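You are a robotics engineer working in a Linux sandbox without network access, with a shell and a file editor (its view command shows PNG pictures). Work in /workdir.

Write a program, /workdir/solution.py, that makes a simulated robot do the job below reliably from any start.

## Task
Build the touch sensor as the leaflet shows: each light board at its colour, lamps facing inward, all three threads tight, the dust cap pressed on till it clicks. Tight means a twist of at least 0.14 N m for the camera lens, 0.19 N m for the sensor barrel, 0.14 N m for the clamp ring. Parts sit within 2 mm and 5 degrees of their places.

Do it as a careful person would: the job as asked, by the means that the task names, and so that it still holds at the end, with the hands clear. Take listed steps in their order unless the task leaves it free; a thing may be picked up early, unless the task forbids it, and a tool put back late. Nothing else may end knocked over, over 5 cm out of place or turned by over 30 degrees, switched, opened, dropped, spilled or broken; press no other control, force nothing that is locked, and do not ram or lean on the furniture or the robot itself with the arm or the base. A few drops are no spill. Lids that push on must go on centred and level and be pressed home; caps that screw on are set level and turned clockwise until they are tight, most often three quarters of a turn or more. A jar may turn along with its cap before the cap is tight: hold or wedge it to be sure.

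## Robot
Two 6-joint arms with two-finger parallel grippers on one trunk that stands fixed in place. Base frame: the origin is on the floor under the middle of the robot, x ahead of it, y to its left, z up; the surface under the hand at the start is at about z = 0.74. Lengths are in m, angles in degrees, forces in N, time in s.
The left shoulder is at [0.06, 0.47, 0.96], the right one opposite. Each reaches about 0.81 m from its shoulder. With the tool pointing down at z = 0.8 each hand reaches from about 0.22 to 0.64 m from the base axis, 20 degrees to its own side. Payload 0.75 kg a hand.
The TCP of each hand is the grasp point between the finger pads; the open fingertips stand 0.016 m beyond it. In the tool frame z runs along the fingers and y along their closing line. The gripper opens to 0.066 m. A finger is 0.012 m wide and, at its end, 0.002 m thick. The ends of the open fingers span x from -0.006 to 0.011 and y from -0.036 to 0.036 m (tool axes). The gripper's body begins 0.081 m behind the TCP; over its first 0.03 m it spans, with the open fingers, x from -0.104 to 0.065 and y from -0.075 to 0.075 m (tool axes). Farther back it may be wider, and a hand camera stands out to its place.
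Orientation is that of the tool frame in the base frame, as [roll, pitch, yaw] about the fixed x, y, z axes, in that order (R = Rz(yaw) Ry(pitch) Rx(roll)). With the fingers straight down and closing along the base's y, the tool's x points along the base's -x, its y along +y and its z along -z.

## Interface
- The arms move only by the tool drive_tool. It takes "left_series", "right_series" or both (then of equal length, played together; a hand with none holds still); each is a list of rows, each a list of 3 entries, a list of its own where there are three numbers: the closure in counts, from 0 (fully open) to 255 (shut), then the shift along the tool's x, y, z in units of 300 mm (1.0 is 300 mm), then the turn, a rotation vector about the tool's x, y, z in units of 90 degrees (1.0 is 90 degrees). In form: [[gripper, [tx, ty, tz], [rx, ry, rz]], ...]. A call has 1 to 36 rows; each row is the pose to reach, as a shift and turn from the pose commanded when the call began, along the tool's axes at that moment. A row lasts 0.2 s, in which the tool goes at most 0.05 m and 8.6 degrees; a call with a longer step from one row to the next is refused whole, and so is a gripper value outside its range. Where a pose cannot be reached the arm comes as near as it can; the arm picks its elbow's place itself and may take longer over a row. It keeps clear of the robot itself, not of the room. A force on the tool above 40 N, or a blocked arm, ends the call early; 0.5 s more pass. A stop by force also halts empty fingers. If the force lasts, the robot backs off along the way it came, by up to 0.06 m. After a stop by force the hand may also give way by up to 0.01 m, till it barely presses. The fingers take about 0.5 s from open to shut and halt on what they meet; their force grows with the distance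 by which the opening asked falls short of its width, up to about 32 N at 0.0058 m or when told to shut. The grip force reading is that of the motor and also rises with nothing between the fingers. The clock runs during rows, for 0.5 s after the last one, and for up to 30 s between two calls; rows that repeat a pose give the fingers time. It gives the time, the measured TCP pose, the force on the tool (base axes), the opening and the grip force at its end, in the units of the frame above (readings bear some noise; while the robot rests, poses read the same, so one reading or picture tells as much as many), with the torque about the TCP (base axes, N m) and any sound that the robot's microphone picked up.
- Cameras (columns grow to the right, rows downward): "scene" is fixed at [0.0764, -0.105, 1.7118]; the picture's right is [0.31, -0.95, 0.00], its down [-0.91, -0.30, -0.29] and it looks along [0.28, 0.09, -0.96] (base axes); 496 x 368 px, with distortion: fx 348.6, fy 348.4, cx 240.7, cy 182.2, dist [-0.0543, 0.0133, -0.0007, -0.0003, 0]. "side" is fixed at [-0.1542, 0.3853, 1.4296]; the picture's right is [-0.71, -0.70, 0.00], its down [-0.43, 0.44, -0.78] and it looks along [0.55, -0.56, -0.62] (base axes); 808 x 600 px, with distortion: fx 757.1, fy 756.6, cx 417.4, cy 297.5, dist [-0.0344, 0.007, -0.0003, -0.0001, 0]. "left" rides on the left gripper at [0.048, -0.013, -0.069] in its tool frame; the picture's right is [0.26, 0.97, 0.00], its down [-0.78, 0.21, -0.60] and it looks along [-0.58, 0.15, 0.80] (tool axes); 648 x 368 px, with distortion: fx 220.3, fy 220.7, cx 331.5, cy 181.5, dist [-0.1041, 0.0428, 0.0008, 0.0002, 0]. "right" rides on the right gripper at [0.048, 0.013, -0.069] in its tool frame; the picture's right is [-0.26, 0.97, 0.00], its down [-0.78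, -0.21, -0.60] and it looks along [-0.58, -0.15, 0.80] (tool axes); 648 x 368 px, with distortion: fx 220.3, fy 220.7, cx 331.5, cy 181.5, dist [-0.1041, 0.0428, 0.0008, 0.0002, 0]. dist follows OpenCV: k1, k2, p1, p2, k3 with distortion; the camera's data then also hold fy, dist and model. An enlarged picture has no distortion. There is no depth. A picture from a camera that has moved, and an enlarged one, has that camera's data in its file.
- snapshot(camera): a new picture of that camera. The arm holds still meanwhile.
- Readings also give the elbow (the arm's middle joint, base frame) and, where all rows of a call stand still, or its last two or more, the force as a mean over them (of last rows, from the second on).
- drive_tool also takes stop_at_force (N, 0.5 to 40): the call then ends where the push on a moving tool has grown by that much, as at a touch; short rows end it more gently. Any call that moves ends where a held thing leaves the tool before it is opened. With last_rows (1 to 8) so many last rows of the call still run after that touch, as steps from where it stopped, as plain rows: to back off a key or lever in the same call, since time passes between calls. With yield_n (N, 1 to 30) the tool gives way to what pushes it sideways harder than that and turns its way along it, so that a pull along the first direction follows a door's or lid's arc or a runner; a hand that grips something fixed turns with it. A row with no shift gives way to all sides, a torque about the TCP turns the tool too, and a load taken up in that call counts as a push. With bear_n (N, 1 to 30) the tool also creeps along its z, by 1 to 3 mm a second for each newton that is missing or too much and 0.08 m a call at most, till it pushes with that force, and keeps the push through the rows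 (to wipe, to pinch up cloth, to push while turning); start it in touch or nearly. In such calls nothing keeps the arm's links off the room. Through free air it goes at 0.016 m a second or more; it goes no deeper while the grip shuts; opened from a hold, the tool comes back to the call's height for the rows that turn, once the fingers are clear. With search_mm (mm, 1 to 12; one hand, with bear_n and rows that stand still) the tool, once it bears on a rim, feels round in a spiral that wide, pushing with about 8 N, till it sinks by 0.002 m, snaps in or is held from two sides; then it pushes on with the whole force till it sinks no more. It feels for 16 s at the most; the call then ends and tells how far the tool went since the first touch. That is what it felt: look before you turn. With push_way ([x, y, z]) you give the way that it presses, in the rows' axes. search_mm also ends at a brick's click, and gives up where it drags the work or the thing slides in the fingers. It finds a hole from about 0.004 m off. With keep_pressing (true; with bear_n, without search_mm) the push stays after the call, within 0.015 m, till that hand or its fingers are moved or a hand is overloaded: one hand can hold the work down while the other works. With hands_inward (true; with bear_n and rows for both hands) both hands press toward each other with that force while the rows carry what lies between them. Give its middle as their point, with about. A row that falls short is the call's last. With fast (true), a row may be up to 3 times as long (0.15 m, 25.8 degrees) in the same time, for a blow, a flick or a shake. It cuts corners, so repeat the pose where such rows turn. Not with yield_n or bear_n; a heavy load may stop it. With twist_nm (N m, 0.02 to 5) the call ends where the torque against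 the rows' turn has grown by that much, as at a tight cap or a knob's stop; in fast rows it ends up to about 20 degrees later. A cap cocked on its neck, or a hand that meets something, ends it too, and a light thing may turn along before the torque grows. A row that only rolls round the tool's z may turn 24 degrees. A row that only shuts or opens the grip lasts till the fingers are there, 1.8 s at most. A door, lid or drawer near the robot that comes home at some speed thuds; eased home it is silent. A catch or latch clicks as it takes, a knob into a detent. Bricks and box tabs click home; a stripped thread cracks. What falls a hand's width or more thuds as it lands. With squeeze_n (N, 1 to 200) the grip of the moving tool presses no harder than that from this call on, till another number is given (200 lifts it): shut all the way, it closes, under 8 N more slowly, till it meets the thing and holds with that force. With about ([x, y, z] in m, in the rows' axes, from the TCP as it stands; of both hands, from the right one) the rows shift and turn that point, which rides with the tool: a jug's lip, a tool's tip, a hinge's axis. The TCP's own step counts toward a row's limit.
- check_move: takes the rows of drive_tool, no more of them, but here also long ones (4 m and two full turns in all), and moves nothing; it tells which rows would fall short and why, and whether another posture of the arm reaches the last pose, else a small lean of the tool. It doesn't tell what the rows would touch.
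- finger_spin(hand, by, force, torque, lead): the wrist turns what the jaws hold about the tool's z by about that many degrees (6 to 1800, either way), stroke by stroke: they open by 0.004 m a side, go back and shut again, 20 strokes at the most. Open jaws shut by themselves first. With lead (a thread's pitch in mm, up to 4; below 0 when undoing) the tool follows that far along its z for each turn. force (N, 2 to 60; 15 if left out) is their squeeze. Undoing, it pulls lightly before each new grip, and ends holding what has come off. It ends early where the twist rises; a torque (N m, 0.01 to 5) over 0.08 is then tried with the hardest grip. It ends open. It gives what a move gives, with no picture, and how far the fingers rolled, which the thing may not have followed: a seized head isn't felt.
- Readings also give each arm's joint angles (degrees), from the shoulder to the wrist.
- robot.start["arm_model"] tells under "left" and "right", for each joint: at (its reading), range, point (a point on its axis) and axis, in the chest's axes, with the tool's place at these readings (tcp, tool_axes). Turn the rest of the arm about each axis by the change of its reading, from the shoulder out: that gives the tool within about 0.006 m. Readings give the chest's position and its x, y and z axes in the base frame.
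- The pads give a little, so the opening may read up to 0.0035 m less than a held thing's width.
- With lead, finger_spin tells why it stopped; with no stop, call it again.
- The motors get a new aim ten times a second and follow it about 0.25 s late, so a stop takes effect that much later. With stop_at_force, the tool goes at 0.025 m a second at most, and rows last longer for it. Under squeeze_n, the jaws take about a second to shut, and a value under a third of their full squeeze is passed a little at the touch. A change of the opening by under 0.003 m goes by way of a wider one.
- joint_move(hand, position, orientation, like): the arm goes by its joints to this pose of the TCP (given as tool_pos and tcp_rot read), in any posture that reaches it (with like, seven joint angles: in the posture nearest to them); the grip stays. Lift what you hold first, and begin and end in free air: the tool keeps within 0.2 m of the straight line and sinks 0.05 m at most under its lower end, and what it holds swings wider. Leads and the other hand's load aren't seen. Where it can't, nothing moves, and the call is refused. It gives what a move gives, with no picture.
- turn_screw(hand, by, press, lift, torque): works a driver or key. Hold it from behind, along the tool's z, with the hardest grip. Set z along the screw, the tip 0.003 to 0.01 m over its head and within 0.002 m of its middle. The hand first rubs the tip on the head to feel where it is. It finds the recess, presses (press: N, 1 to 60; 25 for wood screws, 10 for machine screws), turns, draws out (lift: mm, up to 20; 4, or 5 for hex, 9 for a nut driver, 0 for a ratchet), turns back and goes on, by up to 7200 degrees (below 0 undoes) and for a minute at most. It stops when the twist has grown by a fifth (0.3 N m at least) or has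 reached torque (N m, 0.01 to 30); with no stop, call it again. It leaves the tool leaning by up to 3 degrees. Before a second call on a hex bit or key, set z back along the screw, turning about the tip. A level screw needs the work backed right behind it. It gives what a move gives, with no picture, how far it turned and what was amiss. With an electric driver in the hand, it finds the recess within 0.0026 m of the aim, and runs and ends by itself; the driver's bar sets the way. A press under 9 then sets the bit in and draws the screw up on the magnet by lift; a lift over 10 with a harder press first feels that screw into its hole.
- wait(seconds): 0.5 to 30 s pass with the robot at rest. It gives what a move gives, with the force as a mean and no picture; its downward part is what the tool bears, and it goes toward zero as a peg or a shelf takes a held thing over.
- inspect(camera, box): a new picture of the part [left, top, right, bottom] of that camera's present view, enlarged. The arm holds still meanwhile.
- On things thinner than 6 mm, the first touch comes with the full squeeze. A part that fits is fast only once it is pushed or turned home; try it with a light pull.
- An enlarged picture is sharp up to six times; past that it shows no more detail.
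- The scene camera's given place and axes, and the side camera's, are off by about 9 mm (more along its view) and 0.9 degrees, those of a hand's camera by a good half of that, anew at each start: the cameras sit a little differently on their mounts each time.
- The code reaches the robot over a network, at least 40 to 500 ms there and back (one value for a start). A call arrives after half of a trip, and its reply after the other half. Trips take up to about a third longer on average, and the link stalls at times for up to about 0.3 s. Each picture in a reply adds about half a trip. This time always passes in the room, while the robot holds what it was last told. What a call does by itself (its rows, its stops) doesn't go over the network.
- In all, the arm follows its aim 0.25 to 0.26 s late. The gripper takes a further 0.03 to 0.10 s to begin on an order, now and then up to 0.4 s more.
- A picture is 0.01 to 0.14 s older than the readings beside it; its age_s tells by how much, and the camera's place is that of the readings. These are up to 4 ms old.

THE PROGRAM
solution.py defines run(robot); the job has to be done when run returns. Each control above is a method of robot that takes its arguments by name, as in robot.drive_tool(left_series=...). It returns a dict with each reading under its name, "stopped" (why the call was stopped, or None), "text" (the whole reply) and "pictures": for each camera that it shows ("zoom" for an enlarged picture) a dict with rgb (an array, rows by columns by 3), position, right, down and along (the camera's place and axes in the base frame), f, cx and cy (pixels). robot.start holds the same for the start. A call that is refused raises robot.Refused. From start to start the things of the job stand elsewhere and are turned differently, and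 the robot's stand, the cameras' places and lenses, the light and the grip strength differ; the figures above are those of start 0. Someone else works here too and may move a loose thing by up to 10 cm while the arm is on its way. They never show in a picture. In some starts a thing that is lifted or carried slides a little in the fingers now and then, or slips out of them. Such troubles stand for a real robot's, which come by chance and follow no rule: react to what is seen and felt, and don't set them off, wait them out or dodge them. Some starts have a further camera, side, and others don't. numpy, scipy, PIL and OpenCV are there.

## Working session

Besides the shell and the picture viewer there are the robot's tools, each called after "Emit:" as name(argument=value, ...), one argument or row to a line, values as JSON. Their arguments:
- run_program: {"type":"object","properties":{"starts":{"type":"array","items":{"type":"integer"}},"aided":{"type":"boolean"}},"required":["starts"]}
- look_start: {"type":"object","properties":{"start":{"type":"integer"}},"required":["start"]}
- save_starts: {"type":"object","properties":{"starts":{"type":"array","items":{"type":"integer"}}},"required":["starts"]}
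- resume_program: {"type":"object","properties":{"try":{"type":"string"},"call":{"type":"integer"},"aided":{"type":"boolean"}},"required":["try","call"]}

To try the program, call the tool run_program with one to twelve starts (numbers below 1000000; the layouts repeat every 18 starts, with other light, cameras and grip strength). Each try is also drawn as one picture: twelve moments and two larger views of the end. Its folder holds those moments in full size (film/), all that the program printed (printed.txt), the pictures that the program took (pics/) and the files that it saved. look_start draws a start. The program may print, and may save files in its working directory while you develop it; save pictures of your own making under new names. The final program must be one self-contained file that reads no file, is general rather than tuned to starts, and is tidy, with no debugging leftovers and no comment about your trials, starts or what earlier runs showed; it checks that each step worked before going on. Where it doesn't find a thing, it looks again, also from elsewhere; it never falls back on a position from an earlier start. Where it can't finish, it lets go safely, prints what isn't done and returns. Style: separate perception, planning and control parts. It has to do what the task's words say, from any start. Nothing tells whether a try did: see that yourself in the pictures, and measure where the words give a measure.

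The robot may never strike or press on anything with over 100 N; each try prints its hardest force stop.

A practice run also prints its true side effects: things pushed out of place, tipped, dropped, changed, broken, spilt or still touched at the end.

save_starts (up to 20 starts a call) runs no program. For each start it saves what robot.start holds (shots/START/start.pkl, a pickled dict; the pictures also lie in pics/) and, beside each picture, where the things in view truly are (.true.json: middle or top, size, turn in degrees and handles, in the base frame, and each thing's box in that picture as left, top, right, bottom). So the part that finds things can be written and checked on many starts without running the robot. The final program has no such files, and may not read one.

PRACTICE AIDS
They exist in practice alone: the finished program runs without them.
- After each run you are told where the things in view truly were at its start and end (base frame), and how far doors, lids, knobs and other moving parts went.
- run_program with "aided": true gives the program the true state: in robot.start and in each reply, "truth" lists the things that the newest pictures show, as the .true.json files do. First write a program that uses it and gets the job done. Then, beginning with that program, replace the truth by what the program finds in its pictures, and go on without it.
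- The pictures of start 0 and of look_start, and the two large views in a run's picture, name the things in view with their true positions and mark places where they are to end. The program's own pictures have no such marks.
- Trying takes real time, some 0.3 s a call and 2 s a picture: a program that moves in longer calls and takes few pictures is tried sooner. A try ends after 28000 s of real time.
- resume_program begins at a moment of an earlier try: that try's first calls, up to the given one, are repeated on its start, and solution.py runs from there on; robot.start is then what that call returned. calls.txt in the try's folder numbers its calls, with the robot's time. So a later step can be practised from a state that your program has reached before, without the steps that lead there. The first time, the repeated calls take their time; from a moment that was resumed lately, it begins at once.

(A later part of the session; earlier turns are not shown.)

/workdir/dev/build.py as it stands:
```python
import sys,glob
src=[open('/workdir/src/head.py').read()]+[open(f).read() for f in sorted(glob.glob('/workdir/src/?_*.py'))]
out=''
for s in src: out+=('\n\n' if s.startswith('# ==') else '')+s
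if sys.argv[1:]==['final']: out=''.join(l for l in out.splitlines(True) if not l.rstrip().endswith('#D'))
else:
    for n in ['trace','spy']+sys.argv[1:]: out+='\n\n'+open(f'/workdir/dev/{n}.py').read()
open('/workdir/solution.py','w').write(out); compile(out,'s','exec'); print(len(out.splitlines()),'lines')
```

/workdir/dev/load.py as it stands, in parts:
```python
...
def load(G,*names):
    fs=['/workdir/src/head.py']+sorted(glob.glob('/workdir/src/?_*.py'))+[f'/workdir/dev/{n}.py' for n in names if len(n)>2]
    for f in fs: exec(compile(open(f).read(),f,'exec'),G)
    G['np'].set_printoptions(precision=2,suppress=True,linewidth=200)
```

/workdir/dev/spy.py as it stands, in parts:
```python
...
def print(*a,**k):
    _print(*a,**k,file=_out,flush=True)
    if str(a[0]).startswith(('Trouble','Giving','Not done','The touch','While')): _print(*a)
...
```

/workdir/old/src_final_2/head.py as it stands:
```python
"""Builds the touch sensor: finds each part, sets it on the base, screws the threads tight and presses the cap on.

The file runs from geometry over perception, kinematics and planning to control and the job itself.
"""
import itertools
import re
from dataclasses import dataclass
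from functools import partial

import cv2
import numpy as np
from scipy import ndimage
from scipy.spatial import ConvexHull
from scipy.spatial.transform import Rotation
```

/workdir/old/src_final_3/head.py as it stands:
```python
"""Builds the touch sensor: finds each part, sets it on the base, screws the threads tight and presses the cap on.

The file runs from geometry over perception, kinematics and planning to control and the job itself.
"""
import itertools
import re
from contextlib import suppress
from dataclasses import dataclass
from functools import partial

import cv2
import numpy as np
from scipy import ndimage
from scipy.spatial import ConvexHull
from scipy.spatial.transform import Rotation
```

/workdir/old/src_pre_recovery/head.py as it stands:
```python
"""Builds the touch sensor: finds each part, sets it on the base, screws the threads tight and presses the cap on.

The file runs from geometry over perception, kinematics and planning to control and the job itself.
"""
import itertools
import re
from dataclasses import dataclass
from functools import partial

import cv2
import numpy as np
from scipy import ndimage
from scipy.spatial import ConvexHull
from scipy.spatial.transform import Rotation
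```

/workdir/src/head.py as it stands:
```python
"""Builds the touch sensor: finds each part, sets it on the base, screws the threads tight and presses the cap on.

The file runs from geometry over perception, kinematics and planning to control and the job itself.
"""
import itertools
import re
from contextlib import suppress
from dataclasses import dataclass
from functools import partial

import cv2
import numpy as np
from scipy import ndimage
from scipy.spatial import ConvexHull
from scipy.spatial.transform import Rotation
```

```bash
cd /workdir; python3 dev/build.py final; awk 'length>120' solution.py | wc -l; python3 - <<'EOF'
import ast,builtins,re
s=open('solution.py').read(); t=ast.parse(s)
defined=set(dir(builtins))
for n in ast.walk(t):
    if isinstance(n,(ast.FunctionDef,ast.ClassDef)): defined.add(n.name)
    elif isinstance(n,ast.Name) and isinstance(n.ctx,ast.Store): defined.add(n.id)
    elif isinstance(n,ast.arg): defined.add(n.arg)
    elif isinstance(n,(ast.Import,ast.ImportFrom)): defined|={(a.asname or a.name).split('.')[0] for a in n.names}
    elif isinstance(n,ast.ExceptHandler) and n.name: defined.add(n.name)
print('undefined',{n.id for n in ast.walk(t) if isinstance(n,ast.Name) and n.id not in defined})
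names=[n.name for n in ast.walk(t) if isinstance(n,(ast.FunctionDef,ast.ClassDef))]
names+=[x.id for n in t.body if isinstance(n,ast.Assign) for tt in n.targets for x in ast.walk(tt) if isinstance(x,ast.Name)]
print('unused',[n for n in set(names) if len(re.findall(r'\b'+n+r'\b',s))<2])
print([l for l in s.splitlines() if 'print(' in l or '#D' in l or 'open(' in l])
exec(compile(s,'solution.py','exec'),{})
EOF
cp solution.py old/final_4.py; rm -rf old/src_final_4; cp -r src old/src_final_4
for d in runs/069_start* runs/067_start*; do echo $d $(stat -c '%w | %y' $d/printed.txt | cut -c12-19,49-58) $(ls -lt --time-style=+%T $d/pics | tail -1 | awk '{print $6}') $(tail -1 $d/calls.txt); done; nproc
```

```text
2540 lines
0
undefined set()
unused []
['    def ease_open(self, width):', '                print(f"Trouble: {trouble}.")', '        print("Not done:", "; ".join(undone) + ".")', '        print("The touch sensor is built.")']
runs/069_start84 01:53:04 02:28:30. 00:00:00 766 1545.2 s drive_tool
runs/069_start85 01:53:45 02:31:56. 00:00:00 873 1701.9 s drive_tool
runs/069_start86 01:52:32 02:29:40. 00:00:00 854 1536.1 s drive_tool
runs/069_start87 01:53:02 02:28:21. 00:00:00 702 1573.9 s drive_tool
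runs/069_start88 01:52:31 02:25:03. 00:00:00 651 1336.4 s drive_tool
runs/069_start89 01:53:03 02:18:13. 00:00:00 475 1005.6 s drive_tool
runs/069_start90 01:53:48 02:28:36. 00:00:00 808 1499.0 s drive_tool
runs/069_start91 01:52:35 02:27:22. 00:00:00 717 1464.1 s drive_tool
runs/069_start92 01:53:49 02:34:09. 00:00:00 942 1819.1 s drive_tool
runs/069_start93 01:53:04 02:24:08. 00:00:00 726 1319.6 s drive_tool
runs/069_start94 01:53:49 02:25:27. 00:00:00 788 1388.9 s inspect
runs/069_start95 01:52:34 02:26:40. 00:00:00 755 1397.1 s drive_tool
runs/067_start72 22:24:21 22:59:41. 00:00:00 729 1470.6 s drive_tool
runs/067_start73 22:24:21 22:58:13. 00:00:00 721 1369.5 s drive_tool
runs/067_start74 22:25:39 23:05:04. 00:00:00 941 1707.1 s drive_tool
runs/067_start75 22:24:21 22:58:21. 00:00:00 741 1393.1 s drive_tool
runs/067_start76 22:25:39 23:03:24. 00:00:00 823 1707.7 s drive_tool
runs/067_start77 22:25:41 22:55:54. 00:00:00 668 1282.6 s drive_tool
runs/067_start78 22:25:38 22:46:35. 00:00:00 500 906.3 s drive_tool
runs/067_start79 22:24:58 22:56:27. 00:00:00 706 1333.8 s drive_tool
runs/067_start80 22:24:59 22:57:32. 00:00:00 774 1401.4 s drive_tool
runs/067_start81 22:25:00 22:56:42. 00:00:00 632 1433.2 s drive_tool
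runs/067_start82 22:24:57 22:59:04. 00:00:00 751 1483.5 s drive_tool
runs/067_start83 22:24:21 22:56:35. 00:00:00 647 1330.4 s drive_tool
2
```

Emit:
run_program(
  starts=[96,97,98,99,100,101,102,103,104,105,106,107],
  aided=false,
)

```text
start 96: the program ran to its end; ended at 1474 s after 830 calls; force stops 2, the hardest at 40 N; side effects: none; picture: runs/070_start96/film.png
truly, at the start (base frame, m): camera module middle [0.528, 0.352, 0.751], turned 167.0 degrees; diffuser ring middle [0.488, 0.285, 0.746], turned 74.0 degrees; red light board middle [0.442, 0.152, 0.76], turned -90.0 degrees; green light board middle [0.442, 0.248, 0.76], turned -90.0 degrees; blue light board middle [0.442, 0.2, 0.76], turned -90.0 degrees; clear window middle [0.396, -0.051, 0.746], turned 4.0 degrees; gel dome middle [0.488, -0.143, 0.749], turned -51.0 degrees; camera lens middle [0.398, 0.119, 0.746], turned 137.0 degrees; sensor barrel middle [0.537, 0.183, 0.761], turned -7.0 degrees; clamp ring middle [0.604, -0.033, 0.749], turned -21.0 degrees; dust cap middle [0.624, -0.13, 0.749], turned 126.0 degrees; orange lead middle [0.446, 0.45, 0.743]; tennis ball middle [0.623, 0.305, 0.777], turned -90.0 degrees; orange plug middle [0.544, 0.408, 0.746], turned -90.0 degrees; orange plug middle [0.544, 0.492, 0.746], turned -90.0 degrees
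truly, at the end (base frame, m): camera module middle [0.548, 0.05, 0.769], turned -90.0 degrees; diffuser ring middle [0.548, 0.05, 0.782], turned 176.0 degrees; red light board middle [0.565, 0.05, 0.773], turned -90.0 degrees; green light board middle [0.539, 0.065, 0.772], turned 30.0 degrees; blue light board middle [0.539, 0.036, 0.772], turned 150.0 degrees; clear window middle [0.548, 0.05, 0.798], turned -30.0 degrees; gel dome middle [0.549, 0.05, 0.814], turned 42.0 degrees; camera lens middle [0.548, 0.05, 0.782], turned -95.0 degrees; sensor barrel middle [0.548, 0.05, 0.777], turned 63.0 degrees; clamp ring middle [0.548, 0.05, 0.801], turned -16.0 degrees; dust cap middle [0.548, 0.05, 0.819], turned -167.0 degrees; green lead middle [0.446, 0.593, 0.743]; orange lead middle [0.446, 0.45, 0.743]; green plug middle [0.545, 0.551, 0.747], turned -90.0 degrees; green plug middle [0.545, 0.635, 0.747], turned -90.0 degrees; orange plug middle [0.544, 0.492, 0.746], turned -90.0 degrees
Trouble: the clear window has swung too far in the fingers.
Trouble: the fingers are held up on their way down.
Trouble: the fingers do not get down beside the clamp ring.
The touch sensor is built.

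start 97: the program ran to its end; ended at 2372 s after 1213 calls; force stops 0; side effects: none; picture: runs/070_start97/film.png
truly, at the start (base frame, m): camera module middle [0.289, -0.011, 0.751], turned -9.0 degrees; diffuser ring middle [0.392, 0.147, 0.746], turned -115.0 degrees; red light board middle [0.342, 0.102, 0.76], turned -90.0 degrees; green light board middle [0.342, 0.198, 0.76], turned -90.0 degrees; blue light board middle [0.342, 0.15, 0.76], turned -90.0 degrees; clear window middle [0.509, 0.093, 0.746], turned 137.0 degrees; gel dome middle [0.377, -0.028, 0.749], turned 64.0 degrees; camera lens middle [0.3, -0.075, 0.746], turned -100.0 degrees; sensor barrel middle [0.285, -0.186, 0.761], turned 75.0 degrees; clamp ring middle [0.445, -0.159, 0.749], turned 75.0 degrees; dust cap middle [0.531, -0.051, 0.749], turned 79.0 degrees; tennis ball middle [0.523, 0.255, 0.777], turned -90.0 degrees; white cloth tray middle [0.508, -0.425, 0.757], turned -90.0 degrees; orange plug middle [0.444, 0.358, 0.746], turned -90.0 degrees; orange lead middle [0.346, 0.4, 0.743]; sensor leaflet middle [0.696, 0.092, 0.873], turned -82.0 degrees
truly, at the end (base frame, m): camera module middle [0.448, 0.0, 0.769], turned -90.0 degrees; diffuser ring middle [0.449, 0.001, 0.782], turned 89.0 degrees; red light board middle [0.465, 0.0, 0.773], turned -90.0 degrees; green light board middle [0.44, 0.015, 0.772], turned 30.0 degrees; blue light board middle [0.44, -0.014, 0.772], turned 150.0 degrees; clear window middle [0.448, 0.001, 0.798], turned 169.0 degrees; gel dome middle [0.448, 0.0, 0.814], turned 46.0 degrees; camera lens middle [0.448, 0.0, 0.782], turned -70.0 degrees; sensor barrel middle [0.448, 0.0, 0.777], turned -123.0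 degrees; clamp ring middle [0.448, 0.0, 0.801], turned -163.0 degrees; dust cap middle [0.448, 0.0, 0.819], turned 82.0 degrees; green lead middle [0.346, 0.543, 0.743]; green plug middle [0.445, 0.585, 0.747], turned -90.0 degrees; white plug middle [0.444, 0.645, 0.746], turned -90.0 degrees; green plug middle [0.445, 0.501, 0.747], turned -90.0 degrees; orange lead middle [0.346, 0.4, 0.743]
Trouble: the camera module is not on its seat.
Trouble: the camera module does not go into its place.
Trouble: the camera module does not go into its place.
Trouble: the blue light board is not on its seat.
Trouble: the sensor barrel is not down on its seat.
Trouble: the clear window has swung too far in the fingers.
The touch sensor is built.

start 98: the program ran to its end; ended at 1409 s after 783 calls; force stops 0; side effects: none; picture: runs/070_start98/film.png
truly, at the start (base frame, m): camera module middle [0.35, -0.056, 0.751], turned 165.0 degrees; diffuser ring middle [0.586, -0.026, 0.746], turned 165.0 degrees; red light board middle [0.392, 0.102, 0.76], turned -90.0 degrees; green light board middle [0.392, 0.198, 0.76], turned -90.0 degrees; blue light board middle [0.392, 0.15, 0.76], turned -90.0 degrees; clear window middle [0.383, 0.044, 0.746], turned -87.0 degrees; gel dome middle [0.369, -0.238, 0.749], turned 180.0 degrees; camera lens middle [0.474, -0.229, 0.746], turned -177.0 degrees; sensor barrel middle [0.406, -0.151, 0.761], turned -76.0 degrees; clamp ring middle [0.55, 0.099, 0.749], turned -60.0 degrees; dust cap middle [0.521, -0.161, 0.749], turned 170.0 degrees; tennis ball middle [0.573, 0.255, 0.777], turned -90.0 degrees
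truly, at the end (base frame, m): camera module middle [0.498, 0.001, 0.769], turned -180.0 degrees; diffuser ring middle [0.5, 0.001, 0.782], turned -169.0 degrees; red light board middle [0.515, 0.0, 0.772], turned -90.0 degrees; green light board middle [0.49, 0.015, 0.773], turned 30.0 degrees; blue light board middle [0.489, -0.014, 0.773], turned 150.0 degrees; clear window middle [0.497, 0.001, 0.798], turned -61.0 degrees; gel dome middle [0.498, 0.0, 0.814], turned -28.0 degrees; camera lens middle [0.498, 0.001, 0.782], turned -19.0 degrees; sensor barrel middle [0.498, 0.0, 0.777], turned 70.0 degrees; clamp ring middle [0.498, 0.0, 0.801], turned -18.0 degrees; dust cap middle [0.498, 0.0, 0.819], turned -109.0 degrees; green lead middle [0.396, 0.543, 0.743]; white plug middle [0.493, 0.645, 0.746], turned -90.0 degrees; green plug middle [0.495, 0.585, 0.747], turned -90.0 degrees; green plug middle [0.495, 0.501, 0.747], turned -90.0 degrees; orange lead middle [0.396, 0.4, 0.743]
Trouble: the green light board is not on its seat.
The touch sensor is built.

start 99: the program ran to its end; ended at 1464 s after 686 calls; force stops 0; side effects: none; picture: runs/070_start99/film.png
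truly, at the start (base frame, m): camera module middle [0.402, 0.3, 0.751], turned 57.0 degrees; diffuser ring middle [0.503, -0.064, 0.746], turned 69.0 degrees; red light board middle [0.342, 0.202, 0.76], turned -90.0 degrees; green light board middle [0.342, 0.298, 0.76], turned -90.0 degrees; blue light board middle [0.342, 0.25, 0.76], turned -90.0 degrees; clear window middle [0.359, -0.002, 0.746], turned -160.0 degrees; gel dome middle [0.352, -0.09, 0.749], turned 13.0 degrees; camera lens middle [0.378, 0.101, 0.746], turned 98.0 degrees; sensor barrel middle [0.315, 0.113, 0.761], turned 177.0 degrees; clamp ring middle [0.484, 0.2, 0.749], turned 76.0 degrees; dust cap middle [0.435, -0.092, 0.749], turned -132.0 degrees; tennis ball middle [0.523, 0.355, 0.777], turned -90.0 degrees; orange plug middle [0.444, 0.458, 0.746], turned -90.0 degrees; orange lead middle [0.346, 0.5, 0.743]; white cloth tray middle [0.508, -0.325, 0.757], turned -90.0 degrees; orange plug middle [0.444, 0.542, 0.746], turned -90.0 degrees
truly, at the end (base frame, m): camera module middle [0.448, 0.1, 0.769], turned 180.0 degrees; diffuser ring middle [0.448, 0.101, 0.782], turned -1.0 degrees; red light board middle [0.465, 0.1, 0.772], turned -90.0 degrees; green light board middle [0.44, 0.114, 0.773], turned 30.0 degrees; blue light board middle [0.439, 0.086, 0.772], turned 150.0 degrees; clear window middle [0.448, 0.1, 0.798], turned -140.0 degrees; gel dome middle [0.448, 0.1, 0.814], turned -8.0 degrees; camera lens middle [0.448, 0.1, 0.782], turned -174.0 degrees; sensor barrel middle [0.448, 0.1, 0.777], turned -67.0 degrees; clamp ring middle [0.448, 0.1, 0.801], turned 169.0 degrees; dust cap middle [0.448, 0.1, 0.819], turned 161.0 degrees; green lead middle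 [0.346, 0.643, 0.743]; orange lead middle [0.346, 0.5, 0.743]; green plug middle [0.445, 0.601, 0.747], turned -90.0 degrees; orange plug middle [0.444, 0.542, 0.746], turned -90.0 degrees; green plug middle [0.445, 0.685, 0.747], turned -90.0 degrees
Trouble: the green light board is not on its seat.
The touch sensor is built.

start 100: the program ran to its end; ended at 2195 s after 963 calls; force stops 0; side effects: none; picture: runs/070_start100/film.png
truly, at the start (base frame, m): camera module middle [0.569, 0.167, 0.751], turned -42.0 degrees; diffuser ring middle [0.558, 0.214, 0.746], turned 165.0 degrees; red light board middle [0.442, 0.152, 0.76], turned -90.0 degrees; green light board middle [0.442, 0.248, 0.76], turned -90.0 degrees; blue light board middle [0.442, 0.2, 0.76], turned -90.0 degrees; clear window middle [0.389, 0.218, 0.746], turned 24.0 degrees; gel dome middle [0.5, -0.119, 0.749], turned 177.0 degrees; camera lens middle [0.653, 0.165, 0.746], turned -101.0 degrees; sensor barrel middle [0.453, 0.338, 0.761], turned -147.0 degrees; clamp ring middle [0.449, 0.03, 0.749], turned -171.0 degrees; dust cap middle [0.649, -0.126, 0.749], turned -92.0 degrees; tennis ball middle [0.623, 0.305, 0.777], turned -90.0 degrees; orange plug middle [0.544, 0.408, 0.746], turned -90.0 degrees; orange lead middle [0.446, 0.45, 0.743]; orange plug middle [0.544, 0.492, 0.746], turned -90.0 degrees; sensor leaflet middle [0.787, 0.135, 0.873], turned -90.0 degrees
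truly, at the end (base frame, m): camera module middle [0.548, 0.05, 0.769], turned 0.0 degrees; diffuser ring middle [0.547, 0.05, 0.782], turned 78.0 degrees; red light board middle [0.565, 0.05, 0.772], turned -90.0 degrees; green light board middle [0.539, 0.065, 0.773], turned 29.0 degrees; blue light board middle [0.54, 0.036, 0.772], turned 150.0 degrees; clear window middle [0.548, 0.051, 0.798], turned 169.0 degrees; gel dome middle [0.548, 0.051, 0.814], turned -121.0 degrees; camera lens middle [0.548, 0.05, 0.782], turned -162.0 degrees; sensor barrel middle [0.548, 0.05, 0.777], turned 48.0 degrees; clamp ring middle [0.548, 0.05, 0.801], turned 154.0 degrees; dust cap middle [0.548, 0.05, 0.819], turned -85.0 degrees; green lead middle [0.446, 0.593, 0.743]; orange lead middle [0.446, 0.45, 0.743]; green plug middle [0.545, 0.551, 0.747], turned -90.0 degrees; green plug middle [0.545, 0.635, 0.747], turned -90.0 degrees; orange plug middle [0.544, 0.492, 0.746], turned -90.0 degrees
Trouble: the camera lens is not where it was.
Trouble: the blue light board is not on its seat.
Trouble: the fingers did not close on the blue light board.
Trouble: the red light board is not on its seat.
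The touch sensor is built.

start 101: the program ran to its end; ended at 1431 s after 651 calls; force stops 0; side effects: none; picture: runs/070_start101/film.png
truly, at the start (base frame, m): camera module middle [0.38, 0.271, 0.751], turned -83.0 degrees; diffuser ring middle [0.377, 0.157, 0.746], turned 157.0 degrees; red light board middle [0.342, 0.152, 0.76], turned -90.0 degrees; green light board middle [0.342, 0.248, 0.76], turned -90.0 degrees; blue light board middle [0.342, 0.2, 0.76], turned -90.0 degrees; clear window middle [0.278, -0.124, 0.746], turned 85.0 degrees; gel dome middle [0.368, -0.135, 0.749], turned 93.0 degrees; camera lens middle [0.564, 0.03, 0.746], turned -127.0 degrees; sensor barrel middle [0.418, 0.337, 0.761], turned 59.0 degrees; clamp ring middle [0.421, -0.056, 0.749], turned 165.0 degrees; dust cap middle [0.469, -0.167, 0.749], turned 20.0 degrees; tennis ball middle [0.523, 0.305, 0.777], turned -90.0 degrees; orange plug middle [0.444, 0.408, 0.746], turned -90.0 degrees; orange lead middle [0.346, 0.45, 0.743]; orange plug middle [0.444, 0.492, 0.746], turned -90.0 degrees; sensor leaflet middle [0.713, 0.066, 0.873], turned -85.0 degrees
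truly, at the end (base frame, m): camera module middle [0.448, 0.05, 0.769], turned 0.0 degrees; diffuser ring middle [0.449, 0.049, 0.782], turned -49.0 degrees; red light board middle [0.465, 0.05, 0.773], turned -90.0 degrees; green light board middle [0.439, 0.065, 0.773], turned 30.0 degrees; blue light board middle [0.44, 0.035, 0.772], turned 150.0 degrees; clear window middle [0.448, 0.05, 0.798], turned -154.0 degrees; gel dome middle [0.448, 0.05, 0.814], turned -7.0 degrees; camera lens middle [0.448, 0.05, 0.782], turned -89.0 degrees; sensor barrel middle [0.448, 0.05, 0.777], turned -107.0 degrees; clamp ring middle [0.448, 0.05, 0.801], turned 134.0 degrees; dust cap middle [0.448, 0.05, 0.819], turned -31.0 degrees; green lead middle [0.346, 0.593, 0.743]; green plug middle [0.445, 0.635, 0.747], turned -90.0 degrees; green plug middle [0.445, 0.551, 0.747], turned -90.0 degrees; orange lead middle [0.346, 0.45, 0.743]; white plug middle [0.444, 0.695, 0.746], turned -90.0 degrees
Trouble: the camera lens is not where it was.
The touch sensor is built.

start 102: the program ran to its end; ended at 1368 s after 744 calls; force stops 5, the hardest at 40 N; side effects: none; picture: runs/070_start102/film.png
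truly, at the start (base frame, m): camera module middle [0.34, -0.23, 0.751], turned -179.0 degrees; diffuser ring middle [0.326, 0.006, 0.746], turned 76.0 degrees; red light board middle [0.342, 0.102, 0.76], turned -90.0 degrees; green light board middle [0.342, 0.198, 0.76], turned -90.0 degrees; blue light board middle [0.342, 0.15, 0.76], turned -90.0 degrees; clear window middle [0.397, -0.186, 0.746], turned -31.0 degrees; gel dome middle [0.289, -0.168, 0.749], turned 80.0 degrees; camera lens middle [0.541, -0.126, 0.746], turned -13.0 degrees; sensor barrel middle [0.482, 0.146, 0.761], turned 87.0 degrees; clamp ring middle [0.389, -0.079, 0.749], turned 92.0 degrees; dust cap middle [0.482, -0.226, 0.749], turned 153.0 degrees; sensor leaflet middle [0.684, -0.013, 0.873], turned -87.0 degrees; tennis ball middle [0.523, 0.255, 0.777], turned -90.0 degrees; white cloth tray middle [0.508, -0.425, 0.757], turned -90.0 degrees
truly, at the end (base frame, m): camera module middle [0.448, 0.0, 0.769], turned -1.0 degrees; diffuser ring middle [0.449, 0.0, 0.782], turned 111.0 degrees; red light board middle [0.465, 0.0, 0.772], turned -90.0 degrees; green light board middle [0.44, 0.015, 0.773], turned 29.0 degrees; blue light board middle [0.44, -0.014, 0.772], turned 150.0 degrees; clear window middle [0.448, 0.0, 0.798], turned -166.0 degrees; gel dome middle [0.448, 0.0, 0.814], turned -139.0 degrees; camera lens middle [0.448, 0.0, 0.782], turned 50.0 degrees; sensor barrel middle [0.448, 0.0, 0.777], turned 3.0 degrees; clamp ring middle [0.448, 0.0, 0.801], turned 161.0 degrees; dust cap middle [0.448, 0.0, 0.819], turned -52.0 degrees; green lead middle [0.346, 0.543, 0.743]; green plug middle [0.445, 0.585, 0.747], turned -90.0 degrees; white plug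 middle [0.444, 0.645, 0.746], turned -90.0 degrees; green plug middle [0.445, 0.501, 0.747], turned -90.0 degrees; orange lead middle [0.346, 0.4, 0.743]
Trouble: the clear window has swung too far in the fingers.
Trouble: the arm is stopped on its way: stopped in row 4 (right hand): the force on the tool passed its limit at 40 N (the readings are from after the stop); the commanded pose is now the measured one.
The touch sensor is built.

start 103: the program ran to its end; ended at 1399 s after 738 calls; force stops 0; side effects: none; picture: runs/070_start103/film.png
truly, at the start (base frame, m): camera module middle [0.418, 0.291, 0.751], turned 172.0 degrees; diffuser ring middle [0.314, -0.004, 0.746], turned -42.0 degrees; red light board middle [0.342, 0.102, 0.76], turned -90.0 degrees; green light board middle [0.342, 0.198, 0.76], turned -90.0 degrees; blue light board middle [0.342, 0.15, 0.76], turned -90.0 degrees; clear window middle [0.519, -0.026, 0.746], turned -25.0 degrees; gel dome middle [0.454, -0.113, 0.749], turned 53.0 degrees; camera lens middle [0.348, -0.183, 0.746], turned 113.0 degrees; sensor barrel middle [0.412, 0.181, 0.761], turned 38.0 degrees; clamp ring middle [0.369, -0.117, 0.749], turned 113.0 degrees; dust cap middle [0.404, -0.198, 0.749], turned 5.0 degrees; tennis ball middle [0.523, 0.255, 0.777], turned -90.0 degrees; orange plug middle [0.444, 0.358, 0.746], turned -90.0 degrees; orange lead middle [0.346, 0.4, 0.743]; orange plug middle [0.444, 0.442, 0.746], turned -90.0 degrees; green plug middle [0.445, 0.501, 0.747], turned -90.0 degrees
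truly, at the end (base frame, m): camera module middle [0.448, 0.0, 0.769], turned -3.0 degrees; diffuser ring middle [0.448, 0.001, 0.782], turned -140.0 degrees; red light board middle [0.465, 0.0, 0.772], turned -89.0 degrees; green light board middle [0.44, 0.015, 0.772], turned 30.0 degrees; blue light board middle [0.44, -0.015, 0.772], turned 151.0 degrees; clear window middle [0.448, 0.0, 0.798], turned -81.0 degrees; gel dome middle [0.448, -0.001, 0.814], turned -31.0 degrees; camera lens middle [0.448, 0.0, 0.782], turned -70.0 degrees; sensor barrel middle [0.448, 0.0, 0.777], turned 179.0 degrees; clamp ring middle [0.448, 0.0, 0.801], turned -76.0 degrees; dust cap middle [0.448, 0.0, 0.819], turned 170.0 degrees; green lead middle [0.346, 0.543, 0.743]; green plug middle [0.445, 0.585, 0.747], turned -90.0 degrees; white plug middle [0.444, 0.645, 0.746], turned -90.0 degrees; green plug middle [0.445, 0.501, 0.747], turned -90.0 degrees; orange lead middle [0.346, 0.4, 0.743]
The touch sensor is built.

start 104: the program ran to its end; ended at 1565 s after 747 calls; force stops 0; side effects: none; picture: runs/070_start104/film.png
truly, at the start (base frame, m): camera module middle [0.355, -0.108, 0.751], turned -12.0 degrees; diffuser ring middle [0.55, 0.249, 0.746], turned 172.0 degrees; red light board middle [0.392, 0.202, 0.76], turned -90.0 degrees; green light board middle [0.392, 0.298, 0.76], turned -90.0 degrees; blue light board middle [0.392, 0.25, 0.76], turned -90.0 degrees; clear window middle [0.476, 0.283, 0.746], turned -157.0 degrees; gel dome middle [0.505, -0.14, 0.749], turned 92.0 degrees; camera lens middle [0.463, 0.211, 0.746], turned 133.0 degrees; sensor barrel middle [0.562, 0.177, 0.761], turned -6.0 degrees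; clamp ring middle [0.523, -0.061, 0.749], turned -59.0 degrees; dust cap middle [0.568, 0.084, 0.749], turned -65.0 degrees; tennis ball middle [0.573, 0.355, 0.777], turned -90.0 degrees; orange plug middle [0.494, 0.458, 0.746], turned -90.0 degrees; orange lead middle [0.396, 0.5, 0.743]; orange plug middle [0.494, 0.542, 0.746], turned -90.0 degrees; sensor leaflet middle [0.743, 0.097, 0.873], turned -83.0 degrees
truly, at the end (base frame, m): camera module middle [0.498, 0.1, 0.769], turned 0.0 degrees; diffuser ring middle [0.498, 0.1, 0.782], turned 147.0 degrees; red light board middle [0.515, 0.1, 0.773], turned -90.0 degrees; green light board middle [0.49, 0.115, 0.772], turned 29.0 degrees; blue light board middle [0.49, 0.085, 0.772], turned 150.0 degrees; clear window middle [0.497, 0.1, 0.798], turned 45.0 degrees; gel dome middle [0.498, 0.099, 0.814], turned -161.0 degrees; camera lens middle [0.498, 0.1, 0.782], turned -11.0 degrees; sensor barrel middle [0.498, 0.1, 0.777], turned -19.0 degrees; clamp ring middle [0.498, 0.1, 0.801], turned -2.0 degrees; dust cap middle [0.498, 0.1, 0.819], turned -77.0 degrees; green lead middle [0.396, 0.643, 0.743]; orange lead middle [0.396, 0.5, 0.743]; green plug middle [0.495, 0.601, 0.747], turned -90.0 degrees; orange plug middle [0.494, 0.542, 0.746], turned -90.0 degrees; green plug middle [0.495, 0.685, 0.747], turned -90.0 degrees
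Trouble: the red light board is not on its seat.
Trouble: the red light board is not on its seat.
The touch sensor is built.

start 105: the program ran to its end; ended at 1636 s after 724 calls; force stops 0; side effects: none; picture: runs/070_start105/film.png
truly, at the start (base frame, m): camera module middle [0.345, -0.119, 0.751], turned 123.0 degrees; diffuser ring middle [0.29, 0.017, 0.746], turned -93.0 degrees; red light board middle [0.342, 0.102, 0.76], turned -90.0 degrees; green light board middle [0.342, 0.198, 0.76], turned -90.0 degrees; blue light board middle [0.342, 0.15, 0.76], turned -90.0 degrees; clear window middle [0.362, -0.001, 0.746], turned 11.0 degrees; gel dome middle [0.373, -0.193, 0.749], turned 127.0 degrees; camera lens middle [0.331, -0.063, 0.746], turned -42.0 degrees; sensor barrel middle [0.342, 0.294, 0.761], turned -47.0 degrees; clamp ring middle [0.393, 0.097, 0.749], turned 174.0 degrees; dust cap middle [0.412, -0.096, 0.749], turned -173.0 degrees; tennis ball middle [0.523, 0.255, 0.777], turned -90.0 degrees; orange plug middle [0.444, 0.358, 0.746], turned -90.0 degrees; orange lead middle [0.346, 0.4, 0.743]; orange plug middle [0.444, 0.442, 0.746], turned -90.0 degrees; white cloth tray middle [0.508, -0.425, 0.757], turned -90.0 degrees
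truly, at the end (base frame, m): camera module middle [0.448, 0.0, 0.769], turned -90.0 degrees; diffuser ring middle [0.449, 0.0, 0.782], turned 169.0 degrees; red light board middle [0.465, 0.0, 0.772], turned -90.0 degrees; green light board middle [0.441, 0.014, 0.772], turned 30.0 degrees; blue light board middle [0.44, -0.015, 0.772], turned 149.0 degrees; clear window middle [0.448, 0.0, 0.798], turned 42.0 degrees; gel dome middle [0.448, -0.001, 0.814], turned -74.0 degrees; camera lens middle [0.448, 0.0, 0.782], turned -154.0 degrees; sensor barrel middle [0.448, 0.0, 0.777], turned 83.0 degrees; clamp ring middle [0.448, 0.0, 0.801], turned -70.0 degrees; dust cap middle [0.448, 0.0, 0.819], turned 86.0 degrees; green lead middle [0.346, 0.543, 0.743]; green plug middle [0.445, 0.585, 0.747], turned -90.0 degrees; white plug middle [0.444, 0.645, 0.746], turned -90.0 degrees; green plug middle [0.445, 0.501, 0.747], turned -90.0 degrees; orange lead middle [0.346, 0.4, 0.743]
The touch sensor is built.

start 106: the program ran to its end; ended at 1524 s after 829 calls; force stops 0; side effects: none; picture: runs/070_start106/film.png
truly, at the start (base frame, m): camera module middle [0.541, -0.106, 0.751], turned -141.0 degrees; diffuser ring middle [0.358, 0.043, 0.746], turned -58.0 degrees; red light board middle [0.342, 0.102, 0.76], turned -90.0 degrees; green light board middle [0.342, 0.198, 0.76], turned -90.0 degrees; blue light board middle [0.342, 0.15, 0.76], turned -90.0 degrees; clear window middle [0.53, -0.207, 0.746], turned -29.0 degrees; gel dome middle [0.392, 0.177, 0.749], turned 144.0 degrees; camera lens middle [0.413, -0.063, 0.746], turned 147.0 degrees; sensor barrel middle [0.461, 0.081, 0.761], turned 11.0 degrees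; clamp ring middle [0.327, -0.128, 0.749], turned 46.0 degrees; dust cap middle [0.435, -0.115, 0.749], turned -176.0 degrees; tennis ball middle [0.523, 0.255, 0.777], turned -90.0 degrees; orange plug middle [0.444, 0.358, 0.746], turned -90.0 degrees; orange lead middle [0.346, 0.4, 0.743]; orange plug middle [0.444, 0.442, 0.746], turned -90.0 degrees; green plug middle [0.445, 0.501, 0.747], turned -90.0 degrees
truly, at the end (base frame, m): camera module middle [0.448, 0.0, 0.769], turned -90.0 degrees; diffuser ring middle [0.448, -0.001, 0.782], turned -93.0 degrees; red light board middle [0.465, 0.0, 0.772], turned -90.0 degrees; green light board middle [0.439, 0.014, 0.772], turned 30.0 degrees; blue light board middle [0.439, -0.014, 0.772], turned 150.0 degrees; clear window middle [0.448, 0.001, 0.798], turned 50.0 degrees; gel dome middle [0.448, 0.0, 0.814], turned -78.0 degrees; camera lens middle [0.448, 0.0, 0.782], turned 125.0 degrees; sensor barrel middle [0.448, 0.0, 0.777], turned 56.0 degrees; clamp ring middle [0.448, 0.0, 0.801], turned -104.0 degrees; dust cap middle [0.448, 0.0, 0.819], turned 99.0 degrees; green lead middle [0.346, 0.543, 0.743]; green plug middle [0.445, 0.585, 0.747], turned -90.0 degrees; white plug middle [0.443, 0.645, 0.746], turned -90.0 degrees; green plug middle [0.445, 0.501, 0.747], turned -90.0 degrees; orange lead middle [0.346, 0.4, 0.743]
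Trouble: the blue light board is not on its seat.
Trouble: the blue light board is not on its seat.
Trouble: the diffuser ring is not seen upright.
Trouble: the clear window is not where it was.
The touch sensor is built.

start 107: the program ran to its end; ended at 1298 s after 721 calls; force stops 0; side effects: none; picture: runs/070_start107/film.png
truly, at the start (base frame, m): camera module middle [0.42, -0.082, 0.751], turned 21.0 degrees; diffuser ring middle [0.442, 0.227, 0.746], turned 12.0 degrees; red light board middle [0.342, 0.102, 0.76], turned -90.0 degrees; green light board middle [0.342, 0.198, 0.76], turned -90.0 degrees; blue light board middle [0.342, 0.15, 0.76], turned -90.0 degrees; clear window middle [0.306, 0.019, 0.746], turned -156.0 degrees; gel dome middle [0.318, -0.139, 0.749], turned -44.0 degrees; camera lens middle [0.515, -0.112, 0.746], turned -93.0 degrees; sensor barrel middle [0.519, 0.101, 0.761], turned -41.0 degrees; clamp ring middle [0.409, -0.208, 0.749], turned -150.0 degrees; dust cap middle [0.531, -0.161, 0.749], turned 179.0 degrees; tennis ball middle [0.523, 0.255, 0.777], turned -90.0 degrees; orange plug middle [0.444, 0.358, 0.746], turned -90.0 degrees; orange lead middle [0.346, 0.4, 0.743]; orange plug middle [0.444, 0.442, 0.746], turned -90.0 degrees; sensor leaflet middle [0.707, 0.051, 0.873], turned -81.0 degrees
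truly, at the end (base frame, m): camera module middle [0.448, 0.0, 0.769], turned -1.0 degrees; diffuser ring middle [0.447, 0.0, 0.782], turned -158.0 degrees; red light board middle [0.465, 0.0, 0.772], turned -90.0 degrees; green light board middle [0.44, 0.015, 0.772], turned 29.0 degrees; blue light board middle [0.44, -0.015, 0.772], turned 150.0 degrees; clear window middle [0.448, 0.0, 0.798], turned 174.0 degrees; gel dome middle [0.448, 0.0, 0.814], turned 164.0 degrees; camera lens middle [0.448, 0.0, 0.782], turned -85.0 degrees; sensor barrel middle [0.448, 0.0, 0.777], turned -48.0 degrees; clamp ring middle [0.448, 0.0, 0.801], turned 87.0 degrees; dust cap middle [0.448, 0.0, 0.819], turned 164.0 degrees; green lead middle [0.346, 0.543, 0.743]; green plug middle [0.445, 0.585, 0.747], turned -90.0 degrees; white plug middle [0.444, 0.645, 0.746], turned -90.0 degrees; green plug middle [0.445, 0.501, 0.747], turned -90.0 degrees; orange lead middle [0.346, 0.4, 0.743]
Trouble: the clear window has swung too far in the fingers.
The touch sensor is built.
```

```bash
cd /workdir; cmp solution.py old/final_4.py && echo same; ls runs/070_start98 runs/070_start98/film; grep -n "DIFFUSER_RING = " -A4 solution.py; grep -n "^DIFFUSER = \|^MODULE = \|^BARREL = " -A5 solution.py | head -40; for s in 96 102; do grep -n -i "stop" runs/070_start$s/calls.txt | head; done; python3 - <<'EOF'
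import glob,json
for f in sorted(glob.glob('/workdir/shots/*/pics/*scene.true.json'))[:2]:
    d=json.load(open(f)); print(f, str(d)[:600])
EOF
```

```text
same
runs/070_start98:
calls.txt
film
film.png
pics
printed.txt
solution.py

runs/070_start98/film:
00_0s.png
01_39s.png
02_93s.png
03_135s.png
04_216s.png
05_304s.png
06_489s.png
07_687s.png
08_853s.png
09_997s.png
10_1231s.png
11_1409s.png
1191:DIFFUSER_RING = round_part("diffuser ring", DIFFUSER, [(13, 12)], plain_hold(26, 4, 8), (35.9, 35.9, 48.2))
1192-SENSOR_BARREL = round_part("sensor barrel", BARREL, [(28.5, 36), (26, 42)], plain_hold(57, 18, 26),
1193-                           (16.2, 19, BOSS_TOP), thread=Thread(0.19, 8, 10, 24))
1194-DUST_CAP = round_part("dust cap", CAP, [(22, 17.4)], plain_hold(44, 7, 11), (70.4, 71.6, 80))
1195-PARTS = [
329:DIFFUSER = Shape([circle(12.68, 12.04, 40), circle(8.72, 11.22, 30), circle(9.53, 12.04, 20),
330-                  circle(12.99, 0.48, 30), circle(8.73, 0.8, 20)],
331-                 tube(9.6, 12.6, 0.2, 11.8) + tube(8.8, 10, 1, 11), [wall(12.99, 1.5, 10.5, 6)])
332:BARREL = Shape([circle(25.61, 42, 48), circle(24.16, 42, 36), circle(23.36, 41.16, 40), circle(20.51, 35.53, 36),
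333-                circle(28.11, 36.05, 36), circle(28.42, 0.5, 40)],
334-               tube(25, 28.2, 0.5, 35.5) + tube(23.6, 25.5, 30, 41) + tube(20.6, 25, 33, 35.4),
335-               [wall(28.42, 3, 30, 12)])
336-WINDOW = Shape([circle(22.96, 11.18, 48), circle(22.15, 11.98, 32), circle(22.96, 0.75, 32), circle(22.2, 0, 32)],
337-               [], [wall(22.96, 2, 10, 4)])
/workdir/shots/0/pics/000_scene.true.json {'time_s': 0.0, 'things': [{'name': 'camera module', 'centre': [0.388, 0.206, 0.751], 'size': [0.018, 0.018, 0.022], 'yaw': 84.0, 'tilt': 0, 'foot_top_z': [0.74, 0.762], 'box': [168, 141, 177, 151]}, {'name': 'diffuser ring', 'centre': [0.431, -0.028, 0.746], 'size': [0.026, 0.026, 0.012], 'yaw': 125.0, 'tilt': 0, 'foot_top_z': [0.74, 0.752], 'box': [248, 153, 257, 163]}, {'name': 'red light board', 'centre': [0.392, 0.052, 0.76], 'size': [0.016, 0.004, 0.029], 'yaw': -90.0, 'tilt': 0, 'foot_top_z': [0.746, 0.775]}, {'name': 'green light board', 'centre': [0.392, 0.148, 0.76], 'size': [0.016, 
/workdir/shots/1/pics/000_scene.true.json {'time_s': 0.0, 'things': [{'name': 'camera module', 'centre': [0.559, -0.191, 0.751], 'size': [0.018, 0.018, 0.022], 'yaw': 113.0, 'tilt': 0, 'foot_top_z': [0.74, 0.762], 'box': [241, 267, 250, 277]}, {'name': 'diffuser ring', 'centre': [0.38, 0.116, 0.746], 'size': [0.026, 0.026, 0.012], 'yaw': -96.0, 'tilt': 0, 'foot_top_z': [0.74, 0.752], 'box': [265, 123, 276, 135]}, {'name': 'red light board', 'centre': [0.342, 0.002, 0.76], 'size': [0.016, 0.004, 0.029], 'yaw': -90.0, 'tilt': 0, 'foot_top_z': [0.746, 0.775], 'box': [226, 147, 232, 155]}, {'name': 'green light board', 'centre': [0.342, 0
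```

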